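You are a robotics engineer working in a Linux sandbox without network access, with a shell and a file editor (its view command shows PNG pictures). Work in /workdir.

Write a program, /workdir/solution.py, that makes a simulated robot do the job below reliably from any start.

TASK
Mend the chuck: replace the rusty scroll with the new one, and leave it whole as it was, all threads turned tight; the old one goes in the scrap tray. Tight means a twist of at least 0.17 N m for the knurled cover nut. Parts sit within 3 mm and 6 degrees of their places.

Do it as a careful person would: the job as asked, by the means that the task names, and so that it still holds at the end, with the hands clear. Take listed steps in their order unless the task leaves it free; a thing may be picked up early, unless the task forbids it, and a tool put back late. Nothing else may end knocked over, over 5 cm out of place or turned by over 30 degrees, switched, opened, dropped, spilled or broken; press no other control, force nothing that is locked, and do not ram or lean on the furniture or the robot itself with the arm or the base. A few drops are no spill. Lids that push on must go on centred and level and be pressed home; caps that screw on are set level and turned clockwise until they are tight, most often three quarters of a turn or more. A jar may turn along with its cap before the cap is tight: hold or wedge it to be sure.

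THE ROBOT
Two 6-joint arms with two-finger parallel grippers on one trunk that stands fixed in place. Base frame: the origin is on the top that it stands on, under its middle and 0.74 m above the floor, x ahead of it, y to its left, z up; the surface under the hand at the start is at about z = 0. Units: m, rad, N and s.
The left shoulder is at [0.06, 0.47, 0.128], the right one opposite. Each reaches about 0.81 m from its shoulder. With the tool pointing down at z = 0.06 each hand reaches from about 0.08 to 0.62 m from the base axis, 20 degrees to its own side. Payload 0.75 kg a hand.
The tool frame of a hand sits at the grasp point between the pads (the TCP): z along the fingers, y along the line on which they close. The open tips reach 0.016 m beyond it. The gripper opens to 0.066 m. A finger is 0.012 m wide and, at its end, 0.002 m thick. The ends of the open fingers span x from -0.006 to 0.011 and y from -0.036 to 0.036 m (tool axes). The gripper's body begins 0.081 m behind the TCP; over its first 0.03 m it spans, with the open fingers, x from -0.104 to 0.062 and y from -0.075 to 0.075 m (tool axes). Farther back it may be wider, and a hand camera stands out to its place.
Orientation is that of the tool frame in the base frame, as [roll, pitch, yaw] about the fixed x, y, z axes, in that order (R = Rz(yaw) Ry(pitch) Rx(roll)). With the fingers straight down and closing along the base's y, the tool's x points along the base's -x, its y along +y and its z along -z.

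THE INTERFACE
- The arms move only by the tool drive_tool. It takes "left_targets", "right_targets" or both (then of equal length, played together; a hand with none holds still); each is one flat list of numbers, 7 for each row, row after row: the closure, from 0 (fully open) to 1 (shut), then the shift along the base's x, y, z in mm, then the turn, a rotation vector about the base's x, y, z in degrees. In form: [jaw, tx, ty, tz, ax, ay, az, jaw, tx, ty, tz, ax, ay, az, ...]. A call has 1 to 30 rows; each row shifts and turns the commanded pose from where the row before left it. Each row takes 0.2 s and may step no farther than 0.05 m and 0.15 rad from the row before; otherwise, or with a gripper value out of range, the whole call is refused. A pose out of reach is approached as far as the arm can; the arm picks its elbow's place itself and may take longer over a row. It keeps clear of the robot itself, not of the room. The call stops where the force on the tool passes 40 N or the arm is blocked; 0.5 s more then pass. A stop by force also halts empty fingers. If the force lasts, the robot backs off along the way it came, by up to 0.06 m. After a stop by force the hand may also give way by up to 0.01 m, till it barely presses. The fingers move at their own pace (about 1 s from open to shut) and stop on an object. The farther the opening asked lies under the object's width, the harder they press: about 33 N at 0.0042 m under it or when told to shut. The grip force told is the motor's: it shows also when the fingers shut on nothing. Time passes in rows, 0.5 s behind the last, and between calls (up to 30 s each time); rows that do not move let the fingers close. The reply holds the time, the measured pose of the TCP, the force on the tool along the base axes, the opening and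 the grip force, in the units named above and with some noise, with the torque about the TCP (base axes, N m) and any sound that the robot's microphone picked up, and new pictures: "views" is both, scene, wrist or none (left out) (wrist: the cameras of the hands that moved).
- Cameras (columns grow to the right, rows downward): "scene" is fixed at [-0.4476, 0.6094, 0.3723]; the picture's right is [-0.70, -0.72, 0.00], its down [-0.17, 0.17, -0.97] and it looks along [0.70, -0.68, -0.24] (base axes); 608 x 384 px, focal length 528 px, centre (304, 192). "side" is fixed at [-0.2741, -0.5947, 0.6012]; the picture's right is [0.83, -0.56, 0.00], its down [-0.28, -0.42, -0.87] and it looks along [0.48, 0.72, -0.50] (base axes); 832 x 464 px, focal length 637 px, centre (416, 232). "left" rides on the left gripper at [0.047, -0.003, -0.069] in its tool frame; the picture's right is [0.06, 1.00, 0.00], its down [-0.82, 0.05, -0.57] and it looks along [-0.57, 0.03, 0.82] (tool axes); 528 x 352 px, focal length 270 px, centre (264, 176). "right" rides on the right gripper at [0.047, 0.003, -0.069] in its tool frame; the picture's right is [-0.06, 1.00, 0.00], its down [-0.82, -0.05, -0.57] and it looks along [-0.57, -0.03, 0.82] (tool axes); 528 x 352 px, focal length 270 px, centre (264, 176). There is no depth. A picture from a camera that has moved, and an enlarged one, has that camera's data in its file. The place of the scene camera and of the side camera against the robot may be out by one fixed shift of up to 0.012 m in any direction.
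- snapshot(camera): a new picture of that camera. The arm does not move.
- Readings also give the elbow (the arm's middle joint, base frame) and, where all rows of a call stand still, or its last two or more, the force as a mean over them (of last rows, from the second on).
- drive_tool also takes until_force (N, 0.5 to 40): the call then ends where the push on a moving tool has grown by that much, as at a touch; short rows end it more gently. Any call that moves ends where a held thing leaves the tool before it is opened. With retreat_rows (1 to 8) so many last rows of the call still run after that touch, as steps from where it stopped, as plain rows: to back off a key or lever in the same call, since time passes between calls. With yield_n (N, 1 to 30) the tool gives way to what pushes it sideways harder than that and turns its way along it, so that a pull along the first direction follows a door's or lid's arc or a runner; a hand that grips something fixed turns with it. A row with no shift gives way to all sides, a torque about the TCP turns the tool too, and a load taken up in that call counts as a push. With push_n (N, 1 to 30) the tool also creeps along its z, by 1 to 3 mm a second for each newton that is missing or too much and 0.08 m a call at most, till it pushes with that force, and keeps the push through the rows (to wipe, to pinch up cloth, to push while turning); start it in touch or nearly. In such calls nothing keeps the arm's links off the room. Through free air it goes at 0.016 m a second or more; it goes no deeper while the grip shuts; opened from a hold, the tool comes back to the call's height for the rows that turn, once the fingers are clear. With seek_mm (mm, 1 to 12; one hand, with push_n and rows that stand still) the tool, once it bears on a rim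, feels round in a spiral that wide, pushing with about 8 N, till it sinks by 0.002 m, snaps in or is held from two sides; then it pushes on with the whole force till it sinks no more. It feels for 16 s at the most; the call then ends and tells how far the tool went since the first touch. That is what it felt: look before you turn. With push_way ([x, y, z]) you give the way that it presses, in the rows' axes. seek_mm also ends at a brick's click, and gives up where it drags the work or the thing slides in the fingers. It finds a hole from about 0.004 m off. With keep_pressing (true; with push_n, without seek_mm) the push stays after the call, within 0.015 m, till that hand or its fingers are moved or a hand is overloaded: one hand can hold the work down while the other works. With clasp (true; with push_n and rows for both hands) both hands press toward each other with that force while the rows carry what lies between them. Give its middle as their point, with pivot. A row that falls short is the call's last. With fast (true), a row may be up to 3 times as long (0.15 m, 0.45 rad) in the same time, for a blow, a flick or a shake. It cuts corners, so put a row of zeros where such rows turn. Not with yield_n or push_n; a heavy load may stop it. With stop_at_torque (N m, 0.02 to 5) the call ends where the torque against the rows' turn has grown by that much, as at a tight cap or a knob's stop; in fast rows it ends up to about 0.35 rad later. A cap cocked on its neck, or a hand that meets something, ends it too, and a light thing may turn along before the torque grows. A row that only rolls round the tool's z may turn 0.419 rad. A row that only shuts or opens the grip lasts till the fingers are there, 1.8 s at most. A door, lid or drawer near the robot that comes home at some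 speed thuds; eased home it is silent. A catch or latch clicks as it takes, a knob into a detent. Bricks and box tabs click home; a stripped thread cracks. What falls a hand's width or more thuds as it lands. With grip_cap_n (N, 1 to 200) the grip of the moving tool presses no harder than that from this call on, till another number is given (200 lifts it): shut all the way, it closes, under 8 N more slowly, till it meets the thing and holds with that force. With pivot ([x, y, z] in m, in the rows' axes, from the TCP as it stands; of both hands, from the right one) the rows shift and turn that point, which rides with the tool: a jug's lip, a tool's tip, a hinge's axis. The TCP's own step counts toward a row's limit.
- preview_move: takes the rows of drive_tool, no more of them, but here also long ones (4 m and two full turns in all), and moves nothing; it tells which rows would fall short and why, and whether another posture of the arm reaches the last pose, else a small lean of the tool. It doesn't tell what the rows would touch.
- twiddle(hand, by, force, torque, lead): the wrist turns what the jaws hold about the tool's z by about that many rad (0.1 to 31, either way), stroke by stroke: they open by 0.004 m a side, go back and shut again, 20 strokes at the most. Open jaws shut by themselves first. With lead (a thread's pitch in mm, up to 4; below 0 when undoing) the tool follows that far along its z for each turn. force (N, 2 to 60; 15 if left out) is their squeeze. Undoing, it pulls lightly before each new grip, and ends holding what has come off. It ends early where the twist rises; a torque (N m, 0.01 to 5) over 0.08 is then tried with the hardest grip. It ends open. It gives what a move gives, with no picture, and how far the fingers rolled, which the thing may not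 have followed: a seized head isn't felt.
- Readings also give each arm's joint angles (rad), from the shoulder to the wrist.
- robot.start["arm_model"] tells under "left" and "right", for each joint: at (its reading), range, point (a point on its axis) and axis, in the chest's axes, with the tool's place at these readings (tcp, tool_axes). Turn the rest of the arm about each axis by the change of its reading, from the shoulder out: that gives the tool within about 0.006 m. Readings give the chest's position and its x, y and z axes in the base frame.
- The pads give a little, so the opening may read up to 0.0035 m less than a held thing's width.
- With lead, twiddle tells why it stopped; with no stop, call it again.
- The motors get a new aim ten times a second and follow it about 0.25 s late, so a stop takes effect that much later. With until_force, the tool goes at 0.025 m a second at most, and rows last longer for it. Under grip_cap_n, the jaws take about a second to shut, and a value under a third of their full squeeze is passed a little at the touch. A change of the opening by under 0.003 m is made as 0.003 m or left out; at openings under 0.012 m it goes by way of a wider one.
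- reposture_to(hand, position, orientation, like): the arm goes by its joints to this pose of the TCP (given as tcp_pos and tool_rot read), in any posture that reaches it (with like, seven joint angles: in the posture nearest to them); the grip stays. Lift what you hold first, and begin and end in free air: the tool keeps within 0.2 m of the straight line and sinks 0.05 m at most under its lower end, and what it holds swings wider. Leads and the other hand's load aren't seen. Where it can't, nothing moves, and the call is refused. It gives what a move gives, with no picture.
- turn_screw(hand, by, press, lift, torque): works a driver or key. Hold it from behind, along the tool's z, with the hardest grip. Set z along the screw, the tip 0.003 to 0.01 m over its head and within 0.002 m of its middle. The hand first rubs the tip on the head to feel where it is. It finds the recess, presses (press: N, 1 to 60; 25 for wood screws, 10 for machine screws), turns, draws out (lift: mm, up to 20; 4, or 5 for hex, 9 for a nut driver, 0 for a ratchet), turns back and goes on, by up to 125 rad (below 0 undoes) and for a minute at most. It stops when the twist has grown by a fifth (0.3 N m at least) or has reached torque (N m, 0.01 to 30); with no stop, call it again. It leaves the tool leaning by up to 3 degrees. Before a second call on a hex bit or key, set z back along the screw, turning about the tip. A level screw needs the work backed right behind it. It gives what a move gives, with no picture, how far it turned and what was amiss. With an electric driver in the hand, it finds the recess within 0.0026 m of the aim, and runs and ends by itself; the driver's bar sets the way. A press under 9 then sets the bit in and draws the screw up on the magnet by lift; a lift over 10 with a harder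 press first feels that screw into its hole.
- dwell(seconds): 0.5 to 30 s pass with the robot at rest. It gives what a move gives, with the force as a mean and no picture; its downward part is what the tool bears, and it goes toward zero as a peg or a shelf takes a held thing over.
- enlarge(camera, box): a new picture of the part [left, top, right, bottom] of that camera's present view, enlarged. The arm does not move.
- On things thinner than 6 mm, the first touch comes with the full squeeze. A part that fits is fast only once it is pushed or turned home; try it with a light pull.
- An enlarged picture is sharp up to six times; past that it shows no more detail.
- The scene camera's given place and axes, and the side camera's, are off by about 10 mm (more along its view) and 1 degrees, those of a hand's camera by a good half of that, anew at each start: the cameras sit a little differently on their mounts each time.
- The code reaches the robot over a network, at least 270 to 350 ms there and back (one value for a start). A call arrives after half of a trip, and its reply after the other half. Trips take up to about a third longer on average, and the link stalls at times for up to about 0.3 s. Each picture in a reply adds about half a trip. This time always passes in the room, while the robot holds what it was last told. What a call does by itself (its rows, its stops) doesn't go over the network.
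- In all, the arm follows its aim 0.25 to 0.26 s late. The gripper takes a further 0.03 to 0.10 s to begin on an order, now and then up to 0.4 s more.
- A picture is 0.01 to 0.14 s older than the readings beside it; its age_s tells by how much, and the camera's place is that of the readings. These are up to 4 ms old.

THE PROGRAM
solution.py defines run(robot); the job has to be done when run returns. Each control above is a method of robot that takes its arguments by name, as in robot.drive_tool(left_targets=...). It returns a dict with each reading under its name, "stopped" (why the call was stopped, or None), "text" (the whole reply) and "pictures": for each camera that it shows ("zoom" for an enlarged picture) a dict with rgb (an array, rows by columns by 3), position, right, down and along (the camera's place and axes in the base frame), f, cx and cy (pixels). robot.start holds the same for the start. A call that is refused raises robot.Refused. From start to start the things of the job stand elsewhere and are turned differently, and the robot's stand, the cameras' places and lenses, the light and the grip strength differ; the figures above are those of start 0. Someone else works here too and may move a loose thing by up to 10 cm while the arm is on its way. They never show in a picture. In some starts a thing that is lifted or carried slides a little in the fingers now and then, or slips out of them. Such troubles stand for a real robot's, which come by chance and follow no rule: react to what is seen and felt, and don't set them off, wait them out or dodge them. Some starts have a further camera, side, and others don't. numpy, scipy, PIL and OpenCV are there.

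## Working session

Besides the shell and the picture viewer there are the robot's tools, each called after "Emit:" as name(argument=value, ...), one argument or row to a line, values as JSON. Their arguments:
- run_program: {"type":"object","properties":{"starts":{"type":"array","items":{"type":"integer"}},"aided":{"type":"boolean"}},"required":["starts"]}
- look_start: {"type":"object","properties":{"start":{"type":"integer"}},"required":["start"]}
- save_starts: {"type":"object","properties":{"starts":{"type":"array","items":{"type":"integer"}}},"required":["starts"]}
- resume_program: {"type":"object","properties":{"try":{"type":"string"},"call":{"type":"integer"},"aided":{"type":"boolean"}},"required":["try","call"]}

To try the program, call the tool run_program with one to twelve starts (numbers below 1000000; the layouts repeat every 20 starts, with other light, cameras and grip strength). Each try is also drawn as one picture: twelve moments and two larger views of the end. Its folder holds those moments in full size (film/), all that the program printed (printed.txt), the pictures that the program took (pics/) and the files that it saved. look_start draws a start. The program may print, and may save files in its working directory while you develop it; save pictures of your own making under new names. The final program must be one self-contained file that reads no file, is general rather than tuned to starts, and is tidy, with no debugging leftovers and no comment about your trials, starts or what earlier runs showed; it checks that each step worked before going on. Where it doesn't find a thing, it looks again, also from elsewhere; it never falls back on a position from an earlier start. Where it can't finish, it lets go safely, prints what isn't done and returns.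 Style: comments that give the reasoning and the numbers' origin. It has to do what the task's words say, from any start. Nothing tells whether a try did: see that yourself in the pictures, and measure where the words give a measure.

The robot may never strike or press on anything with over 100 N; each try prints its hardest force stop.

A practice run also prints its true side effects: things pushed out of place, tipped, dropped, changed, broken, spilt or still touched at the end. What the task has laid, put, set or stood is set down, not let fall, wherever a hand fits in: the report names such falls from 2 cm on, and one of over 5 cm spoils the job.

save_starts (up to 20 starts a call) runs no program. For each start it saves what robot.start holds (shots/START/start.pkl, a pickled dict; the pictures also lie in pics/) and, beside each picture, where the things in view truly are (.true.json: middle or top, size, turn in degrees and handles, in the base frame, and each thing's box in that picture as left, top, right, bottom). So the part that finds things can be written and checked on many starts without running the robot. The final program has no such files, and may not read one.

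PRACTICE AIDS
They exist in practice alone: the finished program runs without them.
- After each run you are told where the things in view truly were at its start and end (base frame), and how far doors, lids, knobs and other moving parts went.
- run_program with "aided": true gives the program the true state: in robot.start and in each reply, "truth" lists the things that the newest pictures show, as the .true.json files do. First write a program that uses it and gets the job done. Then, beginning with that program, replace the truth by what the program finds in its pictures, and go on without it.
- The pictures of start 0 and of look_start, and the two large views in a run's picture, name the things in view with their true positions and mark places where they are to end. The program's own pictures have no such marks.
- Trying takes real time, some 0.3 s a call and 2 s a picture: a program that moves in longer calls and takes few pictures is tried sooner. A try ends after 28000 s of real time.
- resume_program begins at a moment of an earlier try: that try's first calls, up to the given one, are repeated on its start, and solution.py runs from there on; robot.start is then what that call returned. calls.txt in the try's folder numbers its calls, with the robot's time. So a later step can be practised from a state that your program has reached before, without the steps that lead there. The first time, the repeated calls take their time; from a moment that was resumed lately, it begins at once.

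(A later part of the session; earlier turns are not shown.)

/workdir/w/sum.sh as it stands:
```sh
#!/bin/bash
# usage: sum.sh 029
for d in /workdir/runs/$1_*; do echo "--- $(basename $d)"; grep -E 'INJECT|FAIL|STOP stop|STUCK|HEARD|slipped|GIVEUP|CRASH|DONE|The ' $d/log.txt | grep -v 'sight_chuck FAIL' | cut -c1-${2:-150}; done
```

Emit:
run_program(
  starts=[500,501,502,503,504,505,506,507,508,509,510,512],
  aided=true,
)

```text
start 500: the program ran to its end; ended at 2020 s after 1221 calls; force stops 0; side effects: none; picture: runs/046_start500/film.png
truly, at the start (base frame, m): new scroll middle [0.262, -0.243, 0.016], turned 164.0 degrees; green back cover middle [0.17, 0.0, 0.1], turned -90.0 degrees; bevel pinion middle [0.226, 0.0, 0.077], turned 89.0 degrees; bevel pinion middle [0.142, 0.049, 0.077], turned -150.0 degrees; bevel pinion middle [0.142, -0.049, 0.077], turned 151.0 degrees; knurled cover nut middle [0.198, -0.048, 0.1], turned -90.0 degrees; knurled cover nut middle [0.198, 0.048, 0.1], turned -90.0 degrees; knurled cover nut middle [0.114, 0.0, 0.1], turned -90.0 degrees; scrap top [0.2, 0.28, 0.004], turned -90.0 degrees; leaflet middle [0.44, -0.061, 0.133], turned -91.0 degrees; scrap tray middle [0.2, 0.28, 0.016], turned -90.0 degrees
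truly, at the end (base frame, m): new scroll middle [0.17, 0.0, 0.071], turned 179.0 degrees; green back cover middle [0.17, 0.0, 0.1], turned -90.0 degrees; bevel pinion middle [0.227, 0.0, 0.077], turned 90.0 degrees; bevel pinion middle [0.141, 0.048, 0.077], turned -151.0 degrees; bevel pinion middle [0.142, -0.049, 0.077], turned 150.0 degrees; knurled cover nut middle [0.198, -0.048, 0.1], turned 139.0 degrees; knurled cover nut middle [0.198, 0.048, 0.1], turned 174.0 degrees; knurled cover nut middle [0.114, 0.0, 0.1], turned -76.0 degrees; rusty scroll middle [0.203, 0.282, 0.02], turned -67.0 degrees; scrap top [0.2, 0.28, 0.004], turned -90.0 degrees; scrap tray middle [0.2, 0.28, 0.016], turned -90.0 degrees; box of nitrile gloves middle [0.53, 0.48, 0.033], turned -85.0 degrees; lid middle [0.55, -0.56, 0.153], turned -90.0 degrees; penetrating oil can middle [0.55, -0.56, 0.081], turned -90.0 degrees; leaflet middle [0.44, -0.061, 0.133], turned -91.0 degrees
DONE 1513s real, 42 cpu

start 501: the program ran to its end; ended at 1999 s after 1222 calls; force stops 0; side effects: none; picture: runs/046_start501/film.png
truly, at the start (base frame, m): new scroll middle [0.203, -0.231, 0.016], turned -36.0 degrees; green back cover middle [0.17, 0.0, 0.1], turned -90.0 degrees; bevel pinion middle [0.226, 0.0, 0.077], turned 89.0 degrees; bevel pinion middle [0.142, 0.049, 0.077], turned -150.0 degrees; bevel pinion middle [0.142, -0.049, 0.077], turned 151.0 degrees; knurled cover nut middle [0.198, -0.048, 0.1], turned -90.0 degrees; knurled cover nut middle [0.198, 0.048, 0.1], turned -90.0 degrees; knurled cover nut middle [0.114, 0.0, 0.1], turned -90.0 degrees; scrap top [0.2, 0.28, 0.004], turned -90.0 degrees; leaflet middle [0.476, 0.022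, 0.133], turned -77.0 degrees; scrap tray middle [0.2, 0.28, 0.016], turned -90.0 degrees
truly, at the end (base frame, m): new scroll middle [0.17, 0.0, 0.071], turned 23.0 degrees; green back cover middle [0.17, 0.0, 0.1], turned -90.0 degrees; bevel pinion middle [0.227, 0.001, 0.077], turned 90.0 degrees; bevel pinion middle [0.141, 0.049, 0.077], turned -150.0 degrees; bevel pinion middle [0.142, -0.049, 0.077], turned 150.0 degrees; knurled cover nut middle [0.198, -0.048, 0.1], turned 161.0 degrees; knurled cover nut middle [0.198, 0.048, 0.1], turned 21.0 degrees; knurled cover nut middle [0.114, 0.0, 0.1], turned -86.0 degrees; rusty scroll middle [0.202, 0.279, 0.02], turned -67.0 degrees; scrap top [0.2, 0.28, 0.004], turned -90.0 degrees; scrap tray middle [0.2, 0.28, 0.016], turned -90.0 degrees; lid middle [0.55, -0.56, 0.153], turned -90.0 degrees; box of nitrile gloves middle [0.53, 0.48, 0.033], turned -85.0 degrees; penetrating oil can middle [0.55, -0.56, 0.081], turned -90.0 degrees
DONE 1514s real, 43 cpu

start 502: the program ran to its end; ended at 1993 s after 1220 calls; force stops 0; side effects: none; picture: runs/046_start502/film.png
truly, at the start (base frame, m): new scroll middle [0.183, -0.228, 0.016], turned 120.0 degrees; green back cover middle [0.17, 0.0, 0.1], turned -90.0 degrees; bevel pinion middle [0.226, 0.0, 0.077], turned 89.0 degrees; bevel pinion middle [0.142, 0.049, 0.077], turned -150.0 degrees; bevel pinion middle [0.142, -0.049, 0.077], turned 151.0 degrees; knurled cover nut middle [0.198, -0.048, 0.1], turned -90.0 degrees; knurled cover nut middle [0.198, 0.048, 0.1], turned -90.0 degrees; knurled cover nut middle [0.114, 0.0, 0.1], turned -90.0 degrees; scrap top [0.2, 0.28, 0.004], turned -90.0 degrees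; leaflet middle [0.413, -0.043, 0.133], turned -98.0 degrees; scrap tray middle [0.2, 0.28, 0.016], turned -90.0 degrees
truly, at the end (base frame, m): new scroll middle [0.17, 0.0, 0.071], turned 174.0 degrees; green back cover middle [0.17, 0.0, 0.1], turned -90.0 degrees; bevel pinion middle [0.227, 0.0, 0.077], turned 90.0 degrees; bevel pinion middle [0.142, 0.049, 0.077], turned -151.0 degrees; bevel pinion middle [0.141, -0.049, 0.077], turned 150.0 degrees; knurled cover nut middle [0.198, -0.048, 0.1], turned 138.0 degrees; knurled cover nut middle [0.198, 0.048, 0.1], turned 136.0 degrees; knurled cover nut middle [0.114, 0.0, 0.1], turned 145.0 degrees; rusty scroll middle [0.209, 0.285, 0.02], turned -66.0 degrees; scrap top [0.2, 0.28, 0.004], turned -90.0 degrees; scrap tray middle [0.2, 0.28, 0.016], turned -90.0 degrees; lid middle [0.55, -0.56, 0.153], turned -90.0 degrees; box of nitrile gloves middle [0.53, 0.48, 0.033], turned -85.0 degrees; penetrating oil can middle [0.55, -0.56, 0.081], turned -90.0 degrees; leaflet middle [0.413, -0.043, 0.133], turned -98.0 degrees
The rusty scroll slipped out of the fingers; looking for it.
DONE 1529s real, 47 cpu

start 503: the program ran to its end; ended at 1947 s after 1208 calls; force stops 0; side effects: none; picture: runs/046_start503/film.png
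truly, at the start (base frame, m): new scroll middle [0.22, -0.183, 0.016], turned -11.0 degrees; green back cover middle [0.17, 0.0, 0.1], turned -90.0 degrees; bevel pinion middle [0.226, 0.0, 0.077], turned 89.0 degrees; bevel pinion middle [0.142, 0.049, 0.077], turned -150.0 degrees; bevel pinion middle [0.142, -0.049, 0.077], turned 151.0 degrees; knurled cover nut middle [0.198, -0.048, 0.1], turned -90.0 degrees; knurled cover nut middle [0.198, 0.048, 0.1], turned -90.0 degrees; knurled cover nut middle [0.114, 0.0, 0.1], turned -90.0 degrees; scrap top [0.2, 0.28, 0.004], turned -90.0 degrees; leaflet middle [0.428, 0.113, 0.133], turned -96.0 degrees; scrap tray middle [0.2, 0.28, 0.016], turned -90.0 degrees
truly, at the end (base frame, m): new scroll middle [0.17, 0.0, 0.071], turned -134.0 degrees; green back cover middle [0.17, 0.001, 0.1], turned -90.0 degrees; bevel pinion middle [0.227, 0.001, 0.077], turned 90.0 degrees; bevel pinion middle [0.142, 0.049, 0.077], turned -150.0 degrees; bevel pinion middle [0.141, -0.049, 0.077], turned 150.0 degrees; knurled cover nut middle [0.198, -0.048, 0.1], turned 139.0 degrees; knurled cover nut middle [0.198, 0.048, 0.1], turned 136.0 degrees; knurled cover nut middle [0.114, 0.0, 0.1], turned 173.0 degrees; rusty scroll middle [0.206, 0.29, 0.02], turned -65.0 degrees; scrap top [0.2, 0.28, 0.004], turned -90.0 degrees; scrap tray middle [0.2, 0.28, 0.016], turned -90.0 degrees; leaflet middle [0.428, 0.113, 0.133], turned -96.0 degrees; lid middle [0.55, -0.56, 0.153], turned -90.0 degrees; box of nitrile gloves middle [0.53, 0.48, 0.033], turned -85.0 degrees; penetrating oil can middle [0.55, -0.56, 0.081], turned -90.0 degrees
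DONE 1472s real, 40 cpu

start 504: the program ran to its end; ended at 2026 s after 1211 calls; force stops 0; side effects: none; picture: runs/046_start504/film.png
truly, at the start (base frame, m): new scroll middle [0.233, -0.188, 0.016], turned 141.0 degrees; green back cover middle [0.17, -0.05, 0.1], turned -90.0 degrees; bevel pinion middle [0.226, -0.05, 0.077], turned 89.0 degrees; bevel pinion middle [0.142, -0.001, 0.077], turned -150.0 degrees; bevel pinion middle [0.142, -0.099, 0.077], turned 151.0 degrees; knurled cover nut middle [0.198, -0.098, 0.1], turned -90.0 degrees; knurled cover nut middle [0.198, -0.002, 0.1], turned -90.0 degrees; knurled cover nut middle [0.115, -0.05, 0.1], turned -90.0 degrees; scrap top [0.2, 0.23, 0.004], turned -90.0 degrees; leaflet middle [0.459, -0.067, 0.133], turned -80.0 degrees; scrap tray middle [0.2, 0.23, 0.016], turned -90.0 degrees
truly, at the end (base frame, m): new scroll middle [0.17, -0.05, 0.071], turned -3.0 degrees; green back cover middle [0.171, -0.05, 0.1], turned -90.0 degrees; bevel pinion middle [0.227, -0.05, 0.077], turned 90.0 degrees; bevel pinion middle [0.142, -0.002, 0.077], turned -151.0 degrees; bevel pinion middle [0.141, -0.099, 0.077], turned 150.0 degrees; knurled cover nut middle [0.198, -0.098, 0.1], turned 149.0 degrees; knurled cover nut middle [0.198, -0.002, 0.1], turned 172.0 degrees; knurled cover nut middle [0.115, -0.05, 0.1], turned -86.0 degrees; rusty scroll middle [0.208, 0.231, 0.02], turned -69.0 degrees; scrap top [0.2, 0.23, 0.004], turned -90.0 degrees; scrap tray middle [0.2, 0.23, 0.016], turned -90.0 degrees; box of nitrile gloves middle [0.53, 0.43, 0.033], turned -85.0 degrees; lid middle [0.55, -0.61, 0.153], turned -90.0 degrees; leaflet middle [0.459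, -0.067, 0.133], turned -80.0 degrees; penetrating oil can middle [0.55, -0.61, 0.081], turned -90.0 degrees
DONE 1519s real, 59 cpu

start 505: the program ran to its end; ended at 1967 s after 1210 calls; force stops 0; side effects: none; picture: runs/046_start505/film.png
truly, at the start (base frame, m): new scroll middle [0.256, -0.43, 0.016], turned -180.0 degrees; green back cover middle [0.17, -0.1, 0.1], turned -90.0 degrees; bevel pinion middle [0.226, -0.1, 0.077], turned 89.0 degrees; bevel pinion middle [0.142, -0.051, 0.077], turned -150.0 degrees; bevel pinion middle [0.142, -0.149, 0.077], turned 151.0 degrees; knurled cover nut middle [0.198, -0.148, 0.1], turned -90.0 degrees; knurled cover nut middle [0.198, -0.052, 0.1], turned -90.0 degrees; knurled cover nut middle [0.114, -0.1, 0.1], turned -90.0 degrees; scrap top [0.2, 0.18, 0.004], turned -90.0 degrees; box of nitrile gloves middle [0.53, 0.38, 0.033], turned -85.0 degrees; lid middle [0.55, -0.66, 0.153], turned -90.0 degrees; leaflet middle [0.449, -0.125, 0.133], turned -87.0 degrees; scrap tray middle [0.2, 0.18, 0.016], turned -90.0 degrees; penetrating oil can middle [0.55, -0.66, 0.081], turned -90.0 degrees
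truly, at the end (base frame, m): new scroll middle [0.17, -0.1, 0.071], turned 162.0 degrees; green back cover middle [0.17, -0.1, 0.1], turned -90.0 degrees; bevel pinion middle [0.227, -0.099, 0.077], turned 90.0 degrees; bevel pinion middle [0.143, -0.053, 0.077], turned 30.0 degrees; bevel pinion middle [0.142, -0.149, 0.077], turned -30.0 degrees; knurled cover nut middle [0.198, -0.148, 0.1], turned -6.0 degrees; knurled cover nut middle [0.198, -0.052, 0.1], turned 172.0 degrees; knurled cover nut middle [0.114, -0.1, 0.1], turned 141.0 degrees; rusty scroll middle [0.205, 0.181, 0.02], turned -74.0 degrees; scrap top [0.201, 0.179, 0.004], turned -90.0 degrees; scrap tray middle [0.201, 0.179, 0.016], turned -90.0 degrees; leaflet middle [0.449, -0.125, 0.133], turned -87.0 degrees; box of nitrile gloves middle [0.53, 0.38, 0.033], turned -85.0 degrees; lid middle [0.55, -0.66, 0.153], turned -90.0 degrees
DONE 1518s real, 42 cpu

start 506: the program ran to its end; ended at 1945 s after 1176 calls; force stops 0; side effects: none; picture: runs/046_start506/film.png
truly, at the start (base frame, m): new scroll middle [0.197, -0.258, 0.016], turned -77.0 degrees; green back cover middle [0.17, -0.05, 0.1], turned -90.0 degrees; bevel pinion middle [0.226, -0.05, 0.077], turned 89.0 degrees; bevel pinion middle [0.142, -0.001, 0.077], turned -150.0 degrees; bevel pinion middle [0.142, -0.099, 0.077], turned 151.0 degrees; knurled cover nut middle [0.198, -0.098, 0.1], turned -90.0 degrees; knurled cover nut middle [0.198, -0.002, 0.1], turned -90.0 degrees; knurled cover nut middle [0.114, -0.05, 0.1], turned -90.0 degrees; scrap top [0.2, 0.23, 0.004], turned -90.0 degrees; leaflet middle [0.457, -0.157, 0.133], turned -109.0 degrees; scrap tray middle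 [0.2, 0.23, 0.016], turned -90.0 degrees
truly, at the end (base frame, m): new scroll middle [0.17, -0.05, 0.071], turned -19.0 degrees; green back cover middle [0.171, -0.049, 0.1], turned -90.0 degrees; bevel pinion middle [0.227, -0.05, 0.077], turned 90.0 degrees; bevel pinion middle [0.142, 0.0, 0.077], turned -150.0 degrees; bevel pinion middle [0.142, -0.099, 0.077], turned 150.0 degrees; knurled cover nut middle [0.198, -0.098, 0.1], turned 141.0 degrees; knurled cover nut middle [0.198, -0.002, 0.1], turned 33.0 degrees; knurled cover nut middle [0.115, -0.05, 0.1], turned -84.0 degrees; rusty scroll middle [0.209, 0.232, 0.02], turned -73.0 degrees; scrap top [0.2, 0.23, 0.004], turned -90.0 degrees; scrap tray middle [0.2, 0.23, 0.016], turned -90.0 degrees; box of nitrile gloves middle [0.53, 0.43, 0.033], turned -85.0 degrees; leaflet middle [0.457, -0.157, 0.133], turned -109.0 degrees; lid middle [0.55, -0.61, 0.153], turned -90.0 degrees; penetrating oil can middle [0.55, -0.61, 0.081], turned -90.0 degrees
The first nut slipped out of the fingers; looking for it.
DONE 1485s real, 47 cpu

start 507: the program ran to its end; ended at 2032 s after 1226 calls; force stops 0; side effects: none; picture: runs/046_start507/film.png
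truly, at the start (base frame, m): new scroll middle [0.142, -0.202, 0.016], turned 15.0 degrees; green back cover middle [0.17, 0.0, 0.1], turned -90.0 degrees; bevel pinion middle [0.226, 0.0, 0.077], turned 89.0 degrees; bevel pinion middle [0.142, 0.049, 0.077], turned -150.0 degrees; bevel pinion middle [0.142, -0.049, 0.077], turned 151.0 degrees; knurled cover nut middle [0.198, -0.048, 0.1], turned -90.0 degrees; knurled cover nut middle [0.198, 0.048, 0.1], turned -90.0 degrees; knurled cover nut middle [0.114, 0.0, 0.1], turned -90.0 degrees; scrap top [0.2, 0.28, 0.004], turned -90.0 degrees; leaflet middle [0.42, -0.051, 0.133], turned -93.0 degrees; scrap tray middle [0.2, 0.28, 0.016], turned -90.0 degrees
truly, at the end (base frame, m): new scroll middle [0.17, 0.0, 0.071], turned 81.0 degrees; green back cover middle [0.17, -0.001, 0.1], turned -90.0 degrees; bevel pinion middle [0.227, 0.001, 0.077], turned 90.0 degrees; bevel pinion middle [0.142, 0.05, 0.077], turned -150.0 degrees; bevel pinion middle [0.141, -0.049, 0.077], turned 150.0 degrees; knurled cover nut middle [0.198, -0.048, 0.1], turned -167.0 degrees; knurled cover nut middle [0.198, 0.048, 0.1], turned -144.0 degrees; knurled cover nut middle [0.114, 0.0, 0.1], turned 168.0 degrees; rusty scroll middle [0.208, 0.286, 0.02], turned -67.0 degrees; scrap top [0.2, 0.28, 0.004], turned -90.0 degrees; scrap tray middle [0.2, 0.28, 0.016], turned -90.0 degrees; lid middle [0.55, -0.56, 0.153], turned -90.0 degrees; box of nitrile gloves middle [0.53, 0.48, 0.033], turned -85.0 degrees; penetrating oil can middle [0.55, -0.56, 0.081], turned -90.0 degrees; leaflet middle [0.42, -0.051, 0.133], turned -93.0 degrees
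DONE 1551s real, 45 cpu

start 508: the program ran to its end; ended at 1956 s after 1219 calls; force stops 0; side effects: none; picture: runs/046_start508/film.png
truly, at the start (base frame, m): new scroll middle [0.258, -0.315, 0.016], turned -37.0 degrees; green back cover middle [0.17, -0.05, 0.1], turned -90.0 degrees; bevel pinion middle [0.142, -0.001, 0.077], turned -150.0 degrees; bevel pinion middle [0.142, -0.099, 0.077], turned 151.0 degrees; knurled cover nut middle [0.198, -0.098, 0.1], turned -90.0 degrees; knurled cover nut middle [0.198, -0.002, 0.1], turned -90.0 degrees; knurled cover nut middle [0.114, -0.05, 0.1], turned -90.0 degrees; scrap top [0.2, 0.23, 0.004], turned -90.0 degrees; leaflet middle [0.46, 0.001, 0.133], turned -82.0 degrees; scrap tray middle [0.2, 0.23, 0.016], turned -90.0 degrees; lid middle [0.55, -0.61, 0.153], turned -90.0 degrees
truly, at the end (base frame, m): new scroll middle [0.17, -0.05, 0.071], turned -21.0 degrees; green back cover middle [0.171, -0.05, 0.1], turned -90.0 degrees; bevel pinion middle [0.142, -0.002, 0.077], turned 29.0 degrees; bevel pinion middle [0.142, -0.099, 0.077], turned -30.0 degrees; knurled cover nut middle [0.198, -0.098, 0.1], turned -34.0 degrees; knurled cover nut middle [0.198, -0.002, 0.1], turned -172.0 degrees; knurled cover nut middle [0.114, -0.05, 0.1], turned -109.0 degrees; rusty scroll middle [0.208, 0.233, 0.02], turned -67.0 degrees; scrap top [0.2, 0.23, 0.004], turned -90.0 degrees; scrap tray middle [0.2, 0.23, 0.016], turned -90.0 degrees; box of nitrile gloves middle [0.53, 0.43, 0.033], turned -85.0 degrees; lid middle [0.55, -0.61, 0.153], turned -90.0 degrees
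DONE 1527s real, 44 cpu

start 509: the program ran to its end; ended at 1919 s after 1197 calls; force stops 0; side effects: none; picture: runs/046_start509/film.png
truly, at the start (base frame, m): new scroll middle [0.18, -0.218, 0.016], turned -102.0 degrees; green back cover middle [0.17, 0.0, 0.1], turned -90.0 degrees; bevel pinion middle [0.226, 0.0, 0.077], turned 89.0 degrees; bevel pinion middle [0.142, 0.049, 0.077], turned -150.0 degrees; bevel pinion middle [0.142, -0.049, 0.077], turned 151.0 degrees; knurled cover nut middle [0.198, -0.048, 0.1], turned -90.0 degrees; knurled cover nut middle [0.198, 0.048, 0.1], turned -90.0 degrees; knurled cover nut middle [0.114, 0.0, 0.1], turned -90.0 degrees; scrap top [0.2, 0.28, 0.004], turned -90.0 degrees; leaflet middle [0.447, 0.054, 0.133], turned -79.0 degrees; scrap tray middle [0.2, 0.28, 0.016], turned -90.0 degrees; box of nitrile gloves middle [0.53, 0.48, 0.033], turned -85.0 degrees
truly, at the end (base frame, m): new scroll middle [0.17, 0.0, 0.071], turned -50.0 degrees; green back cover middle [0.17, 0.001, 0.1], turned -90.0 degrees; bevel pinion middle [0.227, 0.0, 0.077], turned 90.0 degrees; bevel pinion middle [0.142, 0.05, 0.077], turned -150.0 degrees; bevel pinion middle [0.142, -0.049, 0.077], turned -30.0 degrees; knurled cover nut middle [0.198, -0.048, 0.1], turned 139.0 degrees; knurled cover nut middle [0.198, 0.048, 0.1], turned -8.0 degrees; knurled cover nut middle [0.114, 0.0, 0.1], turned -108.0 degrees; rusty scroll middle [0.206, 0.279, 0.02], turned -63.0 degrees; scrap top [0.201, 0.279, 0.004], turned -90.0 degrees; scrap tray middle [0.201, 0.279, 0.016], turned -90.0 degrees; lid middle [0.55, -0.56, 0.153], turned -90.0 degrees; box of nitrile gloves middle [0.53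, 0.48, 0.033], turned -85.0 degrees; penetrating oil can middle [0.55, -0.56, 0.081], turned -90.0 degrees
DONE 1450s real, 43 cpu

start 510: the program ran to its end; ended at 1954 s after 1206 calls; force stops 0; side effects: none; picture: runs/046_start510/film.png
truly, at the start (base frame, m): new scroll middle [0.214, -0.189, 0.016], turned 118.0 degrees; green back cover middle [0.17, 0.0, 0.1], turned -90.0 degrees; bevel pinion middle [0.226, 0.0, 0.077], turned 89.0 degrees; bevel pinion middle [0.142, 0.049, 0.077], turned -150.0 degrees; bevel pinion middle [0.142, -0.049, 0.077], turned 151.0 degrees; knurled cover nut middle [0.198, -0.048, 0.1], turned -90.0 degrees; knurled cover nut middle [0.198, 0.048, 0.1], turned -90.0 degrees; knurled cover nut middle [0.114, 0.0, 0.1], turned -90.0 degrees; scrap top [0.2, 0.28, 0.004], turned -90.0 degrees; leaflet middle [0.472, 0.085, 0.133], turned -102.0 degrees; scrap tray middle [0.2, 0.28, 0.016], turned -90.0 degrees; box of nitrile gloves middle [0.53, 0.48, 0.033], turned -85.0 degrees
truly, at the end (base frame, m): new scroll middle [0.17, 0.0, 0.071], turned 173.0 degrees; green back cover middle [0.171, 0.001, 0.1], turned -90.0 degrees; bevel pinion middle [0.227, 0.001, 0.077], turned 90.0 degrees; bevel pinion middle [0.142, 0.05, 0.077], turned -151.0 degrees; bevel pinion middle [0.142, -0.049, 0.077], turned 150.0 degrees; knurled cover nut middle [0.198, -0.048, 0.1], turned 82.0 degrees; knurled cover nut middle [0.198, 0.048, 0.1], turned -2.0 degrees; knurled cover nut middle [0.114, 0.0, 0.1], turned -109.0 degrees; rusty scroll middle [0.207, 0.285, 0.02], turned -63.0 degrees; scrap top [0.201, 0.279, 0.004], turned -90.0 degrees; scrap tray middle [0.201, 0.279, 0.016],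 turned -90.0 degrees; box of nitrile gloves middle [0.53, 0.48, 0.033], turned -85.0 degrees; leaflet middle [0.472, 0.085, 0.133], turned -102.0 degrees
DONE 1466s real, 42 cpu

start 512: the program ran to its end; ended at 2008 s after 1192 calls; force stops 0; side effects: none; picture: runs/046_start512/film.png
truly, at the start (base frame, m): new scroll middle [0.16, -0.34, 0.016], turned 170.0 degrees; green back cover middle [0.12, -0.1, 0.1], turned -90.0 degrees; bevel pinion middle [0.176, -0.1, 0.077], turned 89.0 degrees; bevel pinion middle [0.092, -0.051, 0.077], turned -150.0 degrees; bevel pinion middle [0.092, -0.149, 0.077], turned 151.0 degrees; knurled cover nut middle [0.148, -0.148, 0.1], turned -90.0 degrees; knurled cover nut middle [0.148, -0.052, 0.1], turned -90.0 degrees; knurled cover nut middle [0.065, -0.1, 0.1], turned -90.0 degrees; scrap top [0.15, 0.18, 0.004], turned -90.0 degrees; lid middle [0.5, -0.66, 0.153], turned -90.0 degrees; box of nitrile gloves middle [0.48, 0.38, 0.033], turned -85.0 degrees; penetrating oil can middle [0.5, -0.66, 0.081], turned -90.0 degrees; leaflet middle [0.351, -0.187, 0.133], turned -95.0 degrees
truly, at the end (base frame, m): new scroll middle [0.12, -0.1, 0.071], turned -162.0 degrees; green back cover middle [0.12, -0.1, 0.1], turned -90.0 degrees; bevel pinion middle [0.177, -0.1, 0.077], turned -90.0 degrees; bevel pinion middle [0.092, -0.05, 0.077], turned -150.0 degrees; bevel pinion middle [0.091, -0.149, 0.077], turned 150.0 degrees; knurled cover nut middle [0.148, -0.148, 0.1], turned 114.0 degrees; knurled cover nut middle [0.148, -0.052, 0.1], turned -149.0 degrees; knurled cover nut middle [0.065, -0.1, 0.1], turned 75.0 degrees; rusty scroll middle [0.152, 0.181, 0.02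], turned -82.0 degrees; scrap top [0.15, 0.18, 0.004], turned -90.0 degrees; leaflet middle [0.351, -0.187, 0.133], turned -95.0 degrees; box of nitrile gloves middle [0.48, 0.38, 0.033], turned -85.0 degrees; scrap tray middle [0.15, 0.18, 0.016], turned -90.0 degrees; lid middle [0.5, -0.66, 0.153], turned -90.0 degrees; penetrating oil can middle [0.5, -0.66, 0.081], turned -90.0 degrees
DONE 1517s real, 56 cpu
```

```bash
cd /workdir && w/sum.sh 046 130 | grep -v DONE; grep -h 'seated .* pinion' runs/046_*/log.txt | awk '{print $4,$6,$8,$9,$10,$11,$12}' | tr '\n' ';' | cut -c1-2500; echo; awk '/== 12 fit/,/== 13 fit/' runs/046_start505/log.txt | cut -c1-150
```

```text
--- 046_start500
--- 046_start501
--- 046_start502
  976 #575    STOP stopped in row 1 (left hand): the held thing left the tool; the commanded pose is now the measured one
  976 #575  The rusty scroll slipped out of the fingers; looking for it.
  983 #580   inspect rusty scroll FAIL pic39 s0.52/156 [153.8 7.5 55.5 y3 t0.0] true [171   0  90] y-87 t4 d
--- 046_start503
--- 046_start504
 1796 #1082   inspect third nut FAIL pic76 s0.49/160 [144.5 -199.0 -0.0 y-14 t0.0] true [ 168 -290    8] y1 t0 d
--- 046_start505
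 1173 #716  enter FAIL
--- 046_start506
  308 #159   STOP stopped in row 19 (right hand): the held thing left the tool; the commanded pose is now the measured one
  308 #159  The first nut slipped out of the fingers; looking for it.
--- 046_start507
--- 046_start508
 1036 #619  enter FAIL
--- 046_start509
--- 046_start510
--- 046_start512
first ok s0.65/91 d[-1. 0.6 -0.9] true;second ok s0.69/91 d[-0.5 -0.5 -1. ];third ok s0.69/91 d[ 0.6 0.5 -0.9];first ok s0.61/90 d[-0.8 -0.5 -0.6] true;second ok s0.73/90 d[-0.6 0.1 -1.4] true;third ok s0.73/90 d[ 0.2 -0.1 -0.9];first ok s0.60/91 d[-1.3 -0. -0.5] true;second ok s0.66/91 d[ 0.7 0.2 -1.7];third ok s0.73/91 d[ 0.6 0. -1.2];first ok s0.54/91 d[-0.8 -0.9 -0.8] true;second ok s0.68/91 d[ 0.1 0.7 -1.2];third ok s0.67/91 d[-0.1 0.1 -1.2] true;first ok s0.62/90 d[-0.9 -0.9 -1.2] true;second ok s0.68/90 d[-0.4 -1.2 -1.5] true;third ok s0.64/90 d[ 0.6 1.7 -0.9];first ok s0.62/91 d[-0.6 -0.7 -0.9] true;second ok s0.73/91 d[ 1.4 0.7 -0.9];third ok s0.68/91 d[ 0.9 -0.2 -0.7];first ok s0.54/91 d[-0.5 -0.3 -0.9] true;second ok s0.71/91 d[-0.9 0.4 -1.4] true;third ok s0.64/91 d[ 0.5 -0.1 -0.9];first ok s0.64/90 d[-1.4 -1.7 -0.2] true;second ok s0.69/90 d[-0.5 1. -1.1] true;third ok s0.61/90 d[ 0.4 -0.6 -1.7];first ok s0.64/91 d[ 0.3 -0.6 -1.2];second ok s0.55/91 d[ 0.4 -0.8 -0.9];third ok s0.69/91 d[ 0.8 0.4 -1.4];first ok s0.56/90 d[-0.9 0.2 -0.7] true;second ok s0.58/90 d[-0.4 0.3 -1.3] true;third ok s0.69/90 d[ 0.7 -0.3 -1.1];first ok s0.60/90 d[-0.5 -0.8 -0.8] true;second ok s0.71/90 d[-0.4 0.1 -1.6] true;third ok s0.70/90 d[-0. 0.3 -0.7] true;first ok s0.58/91 d[-1.8 -0.2 -1. ];second ok s0.60/90 d[-0.6 1.5 -2. ];third ok s0.79/90 d[ 0.1 0.4 -1.1];

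 1117 #681  == 12 fit the second pinion cp call 681
 1131 #685   inspect second pinion ok pic51 s0.95/92 [360.0 -441.5 7.3 y-53 t2.8] true [ 363 -435    9] y24 t93 d[-1.6 -1.8 -1.9]
 1144 #697    measure_held pic52 s0.88/43 rel [-13.9  -0.    8.6] -0.3 [356.7 -439.8 30.7 y-53 t2.5] true [ 361 -435   31] y29 t93
 1155 #700   measure_held pic53 s0.78/40 rel [-12.7   0.1   8. ] -0.3 [141.2 -53.7 124.4 y-60 t1.0] true [141 -54 123] y28 t90
 1171 #714   touch e[0.1 0.4 5.4] F[ 0.   1.1 10.9]
 1171 #715   measure_held pic54 s0.70/43 rel [-13.1   0.    7.1] -0.2 [145.6 -56.1 87.3 y-61 t0.1] true [145 -56  86] y25 t91
 1173 #716  enter FAIL
 1176 #718   measure_held pic55 s0.78/41 rel [-13.5   0.    7.3] -0.2 [144.6 -56.2 125.3 y-61 t0.4] true [143 -55 124] y24 t91
 1196 #737   touch e[-0.7  0.8  0.1] F[-0.5  1.9  2.4]
 1200 #740   touch e F[-0.6 -1.7 11.4]
 1200 #741   measure_held pic56 s0.77/43 rel [-13.6  -0.    7.4] -0.1 [144.4 -53.5 78.3 y-61 t0.4] true [143 -53  77] y24 t92
 1200 #741  enter ok
 1207 #746  release strain [  5.   4.  -2.  -1. -11.   2.] relax [-0.1  0.   0.1] open [ 0.  -0.3 -1.6]
 1207 #747  seated second pinion ok pic57 s0.73/91 d[ 1.4  0.7 -0.9] true [143 -53  77] y30 t90
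 1207 #747  == 13 fit the third pinion cp call 747
```

```bash
cd /workdir && grep -h -B1 'enter ok' runs/046_*/log.txt | grep 'measure_held' | awk '{print $5}' | sort | tr '\n' ' '; echo; awk '/== 9 put/,/== 10 fit/' runs/046_start502/log.txt | cut -c1-160
```

```text
s0.52/61 s0.53/43 s0.54/57 s0.55/56 s0.56/50 s0.56/55 s0.56/59 s0.57/58 s0.59/56 s0.61/49 s0.63/46 s0.63/57 s0.64/55 s0.64/58 s0.64/75 s0.65/52 s0.65/57 s0.67/45 s0.67/54 s0.67/58 s0.68/126 s0.68/50 s0.69/113 s0.69/74 s0.70/43 s0.70/54 s0.71/49 s0.71/58 s0.71/75 s0.71/77 s0.72/57 s0.72/57 s0.72/58 s0.74/42 s0.74/74 s0.75/56 s0.75/73 s0.76/59 s0.77/43 s0.77/52 s0.77/73 s0.77/75 s0.77/75 s0.78/55 s0.78/77 s0.79/53 s0.79/53 s0.80/75 s0.80/76 s0.81/54 s0.81/79 
  929 #548  == 9 put the rusty scroll in the scrap tray cp call 548
  949 #557  find_tray [0.18  0.292 0.   ] true [200 280  16] y-90 t0
  959 #561    add_sighting left pic38 s0.77/164 was [-0.2 -0.4 -0.4 -0.1  0.1 -0.1]
  976 #575    STOP stopped in row 1 (left hand): the held thing left the tool; the commanded pose is now the measured one
  976 #575  The rusty scroll slipped out of the fingers; looking for it.
  983 #580   inspect rusty scroll FAIL pic39 s0.52/156 [153.8 7.5 55.5 y3 t0.0] true [171   0  90] y-87 t4 d
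  996 #586   inspect rusty scroll ok pic41 s0.68/163 [152.1 8.2 75.2 y3 t7.5] true [171   0  90] y-87 t4 d[-0.6 -0.7  0.1]
 1013 #601    measure_held pic42 s0.48/126 rel [ 3.4  0.  31.3] -0.0 [153.7 6.7 100.4 y3 t7.6] true [172  -3 112] y-87 t6
 1020 #603    measure_held pic43 s0.59/127 rel [ 0.1  0.  34.4] 3.0 [182.6 287.9 61.0 y25 t5.1] true [210 281  74] y-66 t6
 1030 #612    touch e[1.  0.5 2.1] F[-2.9  4.5 17.6]
 1037 #617    release strain [ 2.  6.  0.  4. -4.  4.] relax [ 0.1 -0.2  0. ] open [ 0.   0.1 -0.2]
 1042 #619  == 10 fit the new scroll cp call 619
```

```bash
cd /workdir && cp -r src src_046 && cat src/[a-f]_*.py > solution.py && python3 -m py_compile solution.py && python3 w/lint.py solution.py; wc -l solution.py; grep -n -i -E 'truth|pickle|open\(|debug|start [0-9]|trial|TODO' solution.py
```

```text
unused globals {'run'}
unused members {'__init__'}
unknown attrs {('table', 'mean')}
unused locals nut_outline {'eye'}
unused locals grasps {'self'}
long [] 1701
1700 solution.py
```

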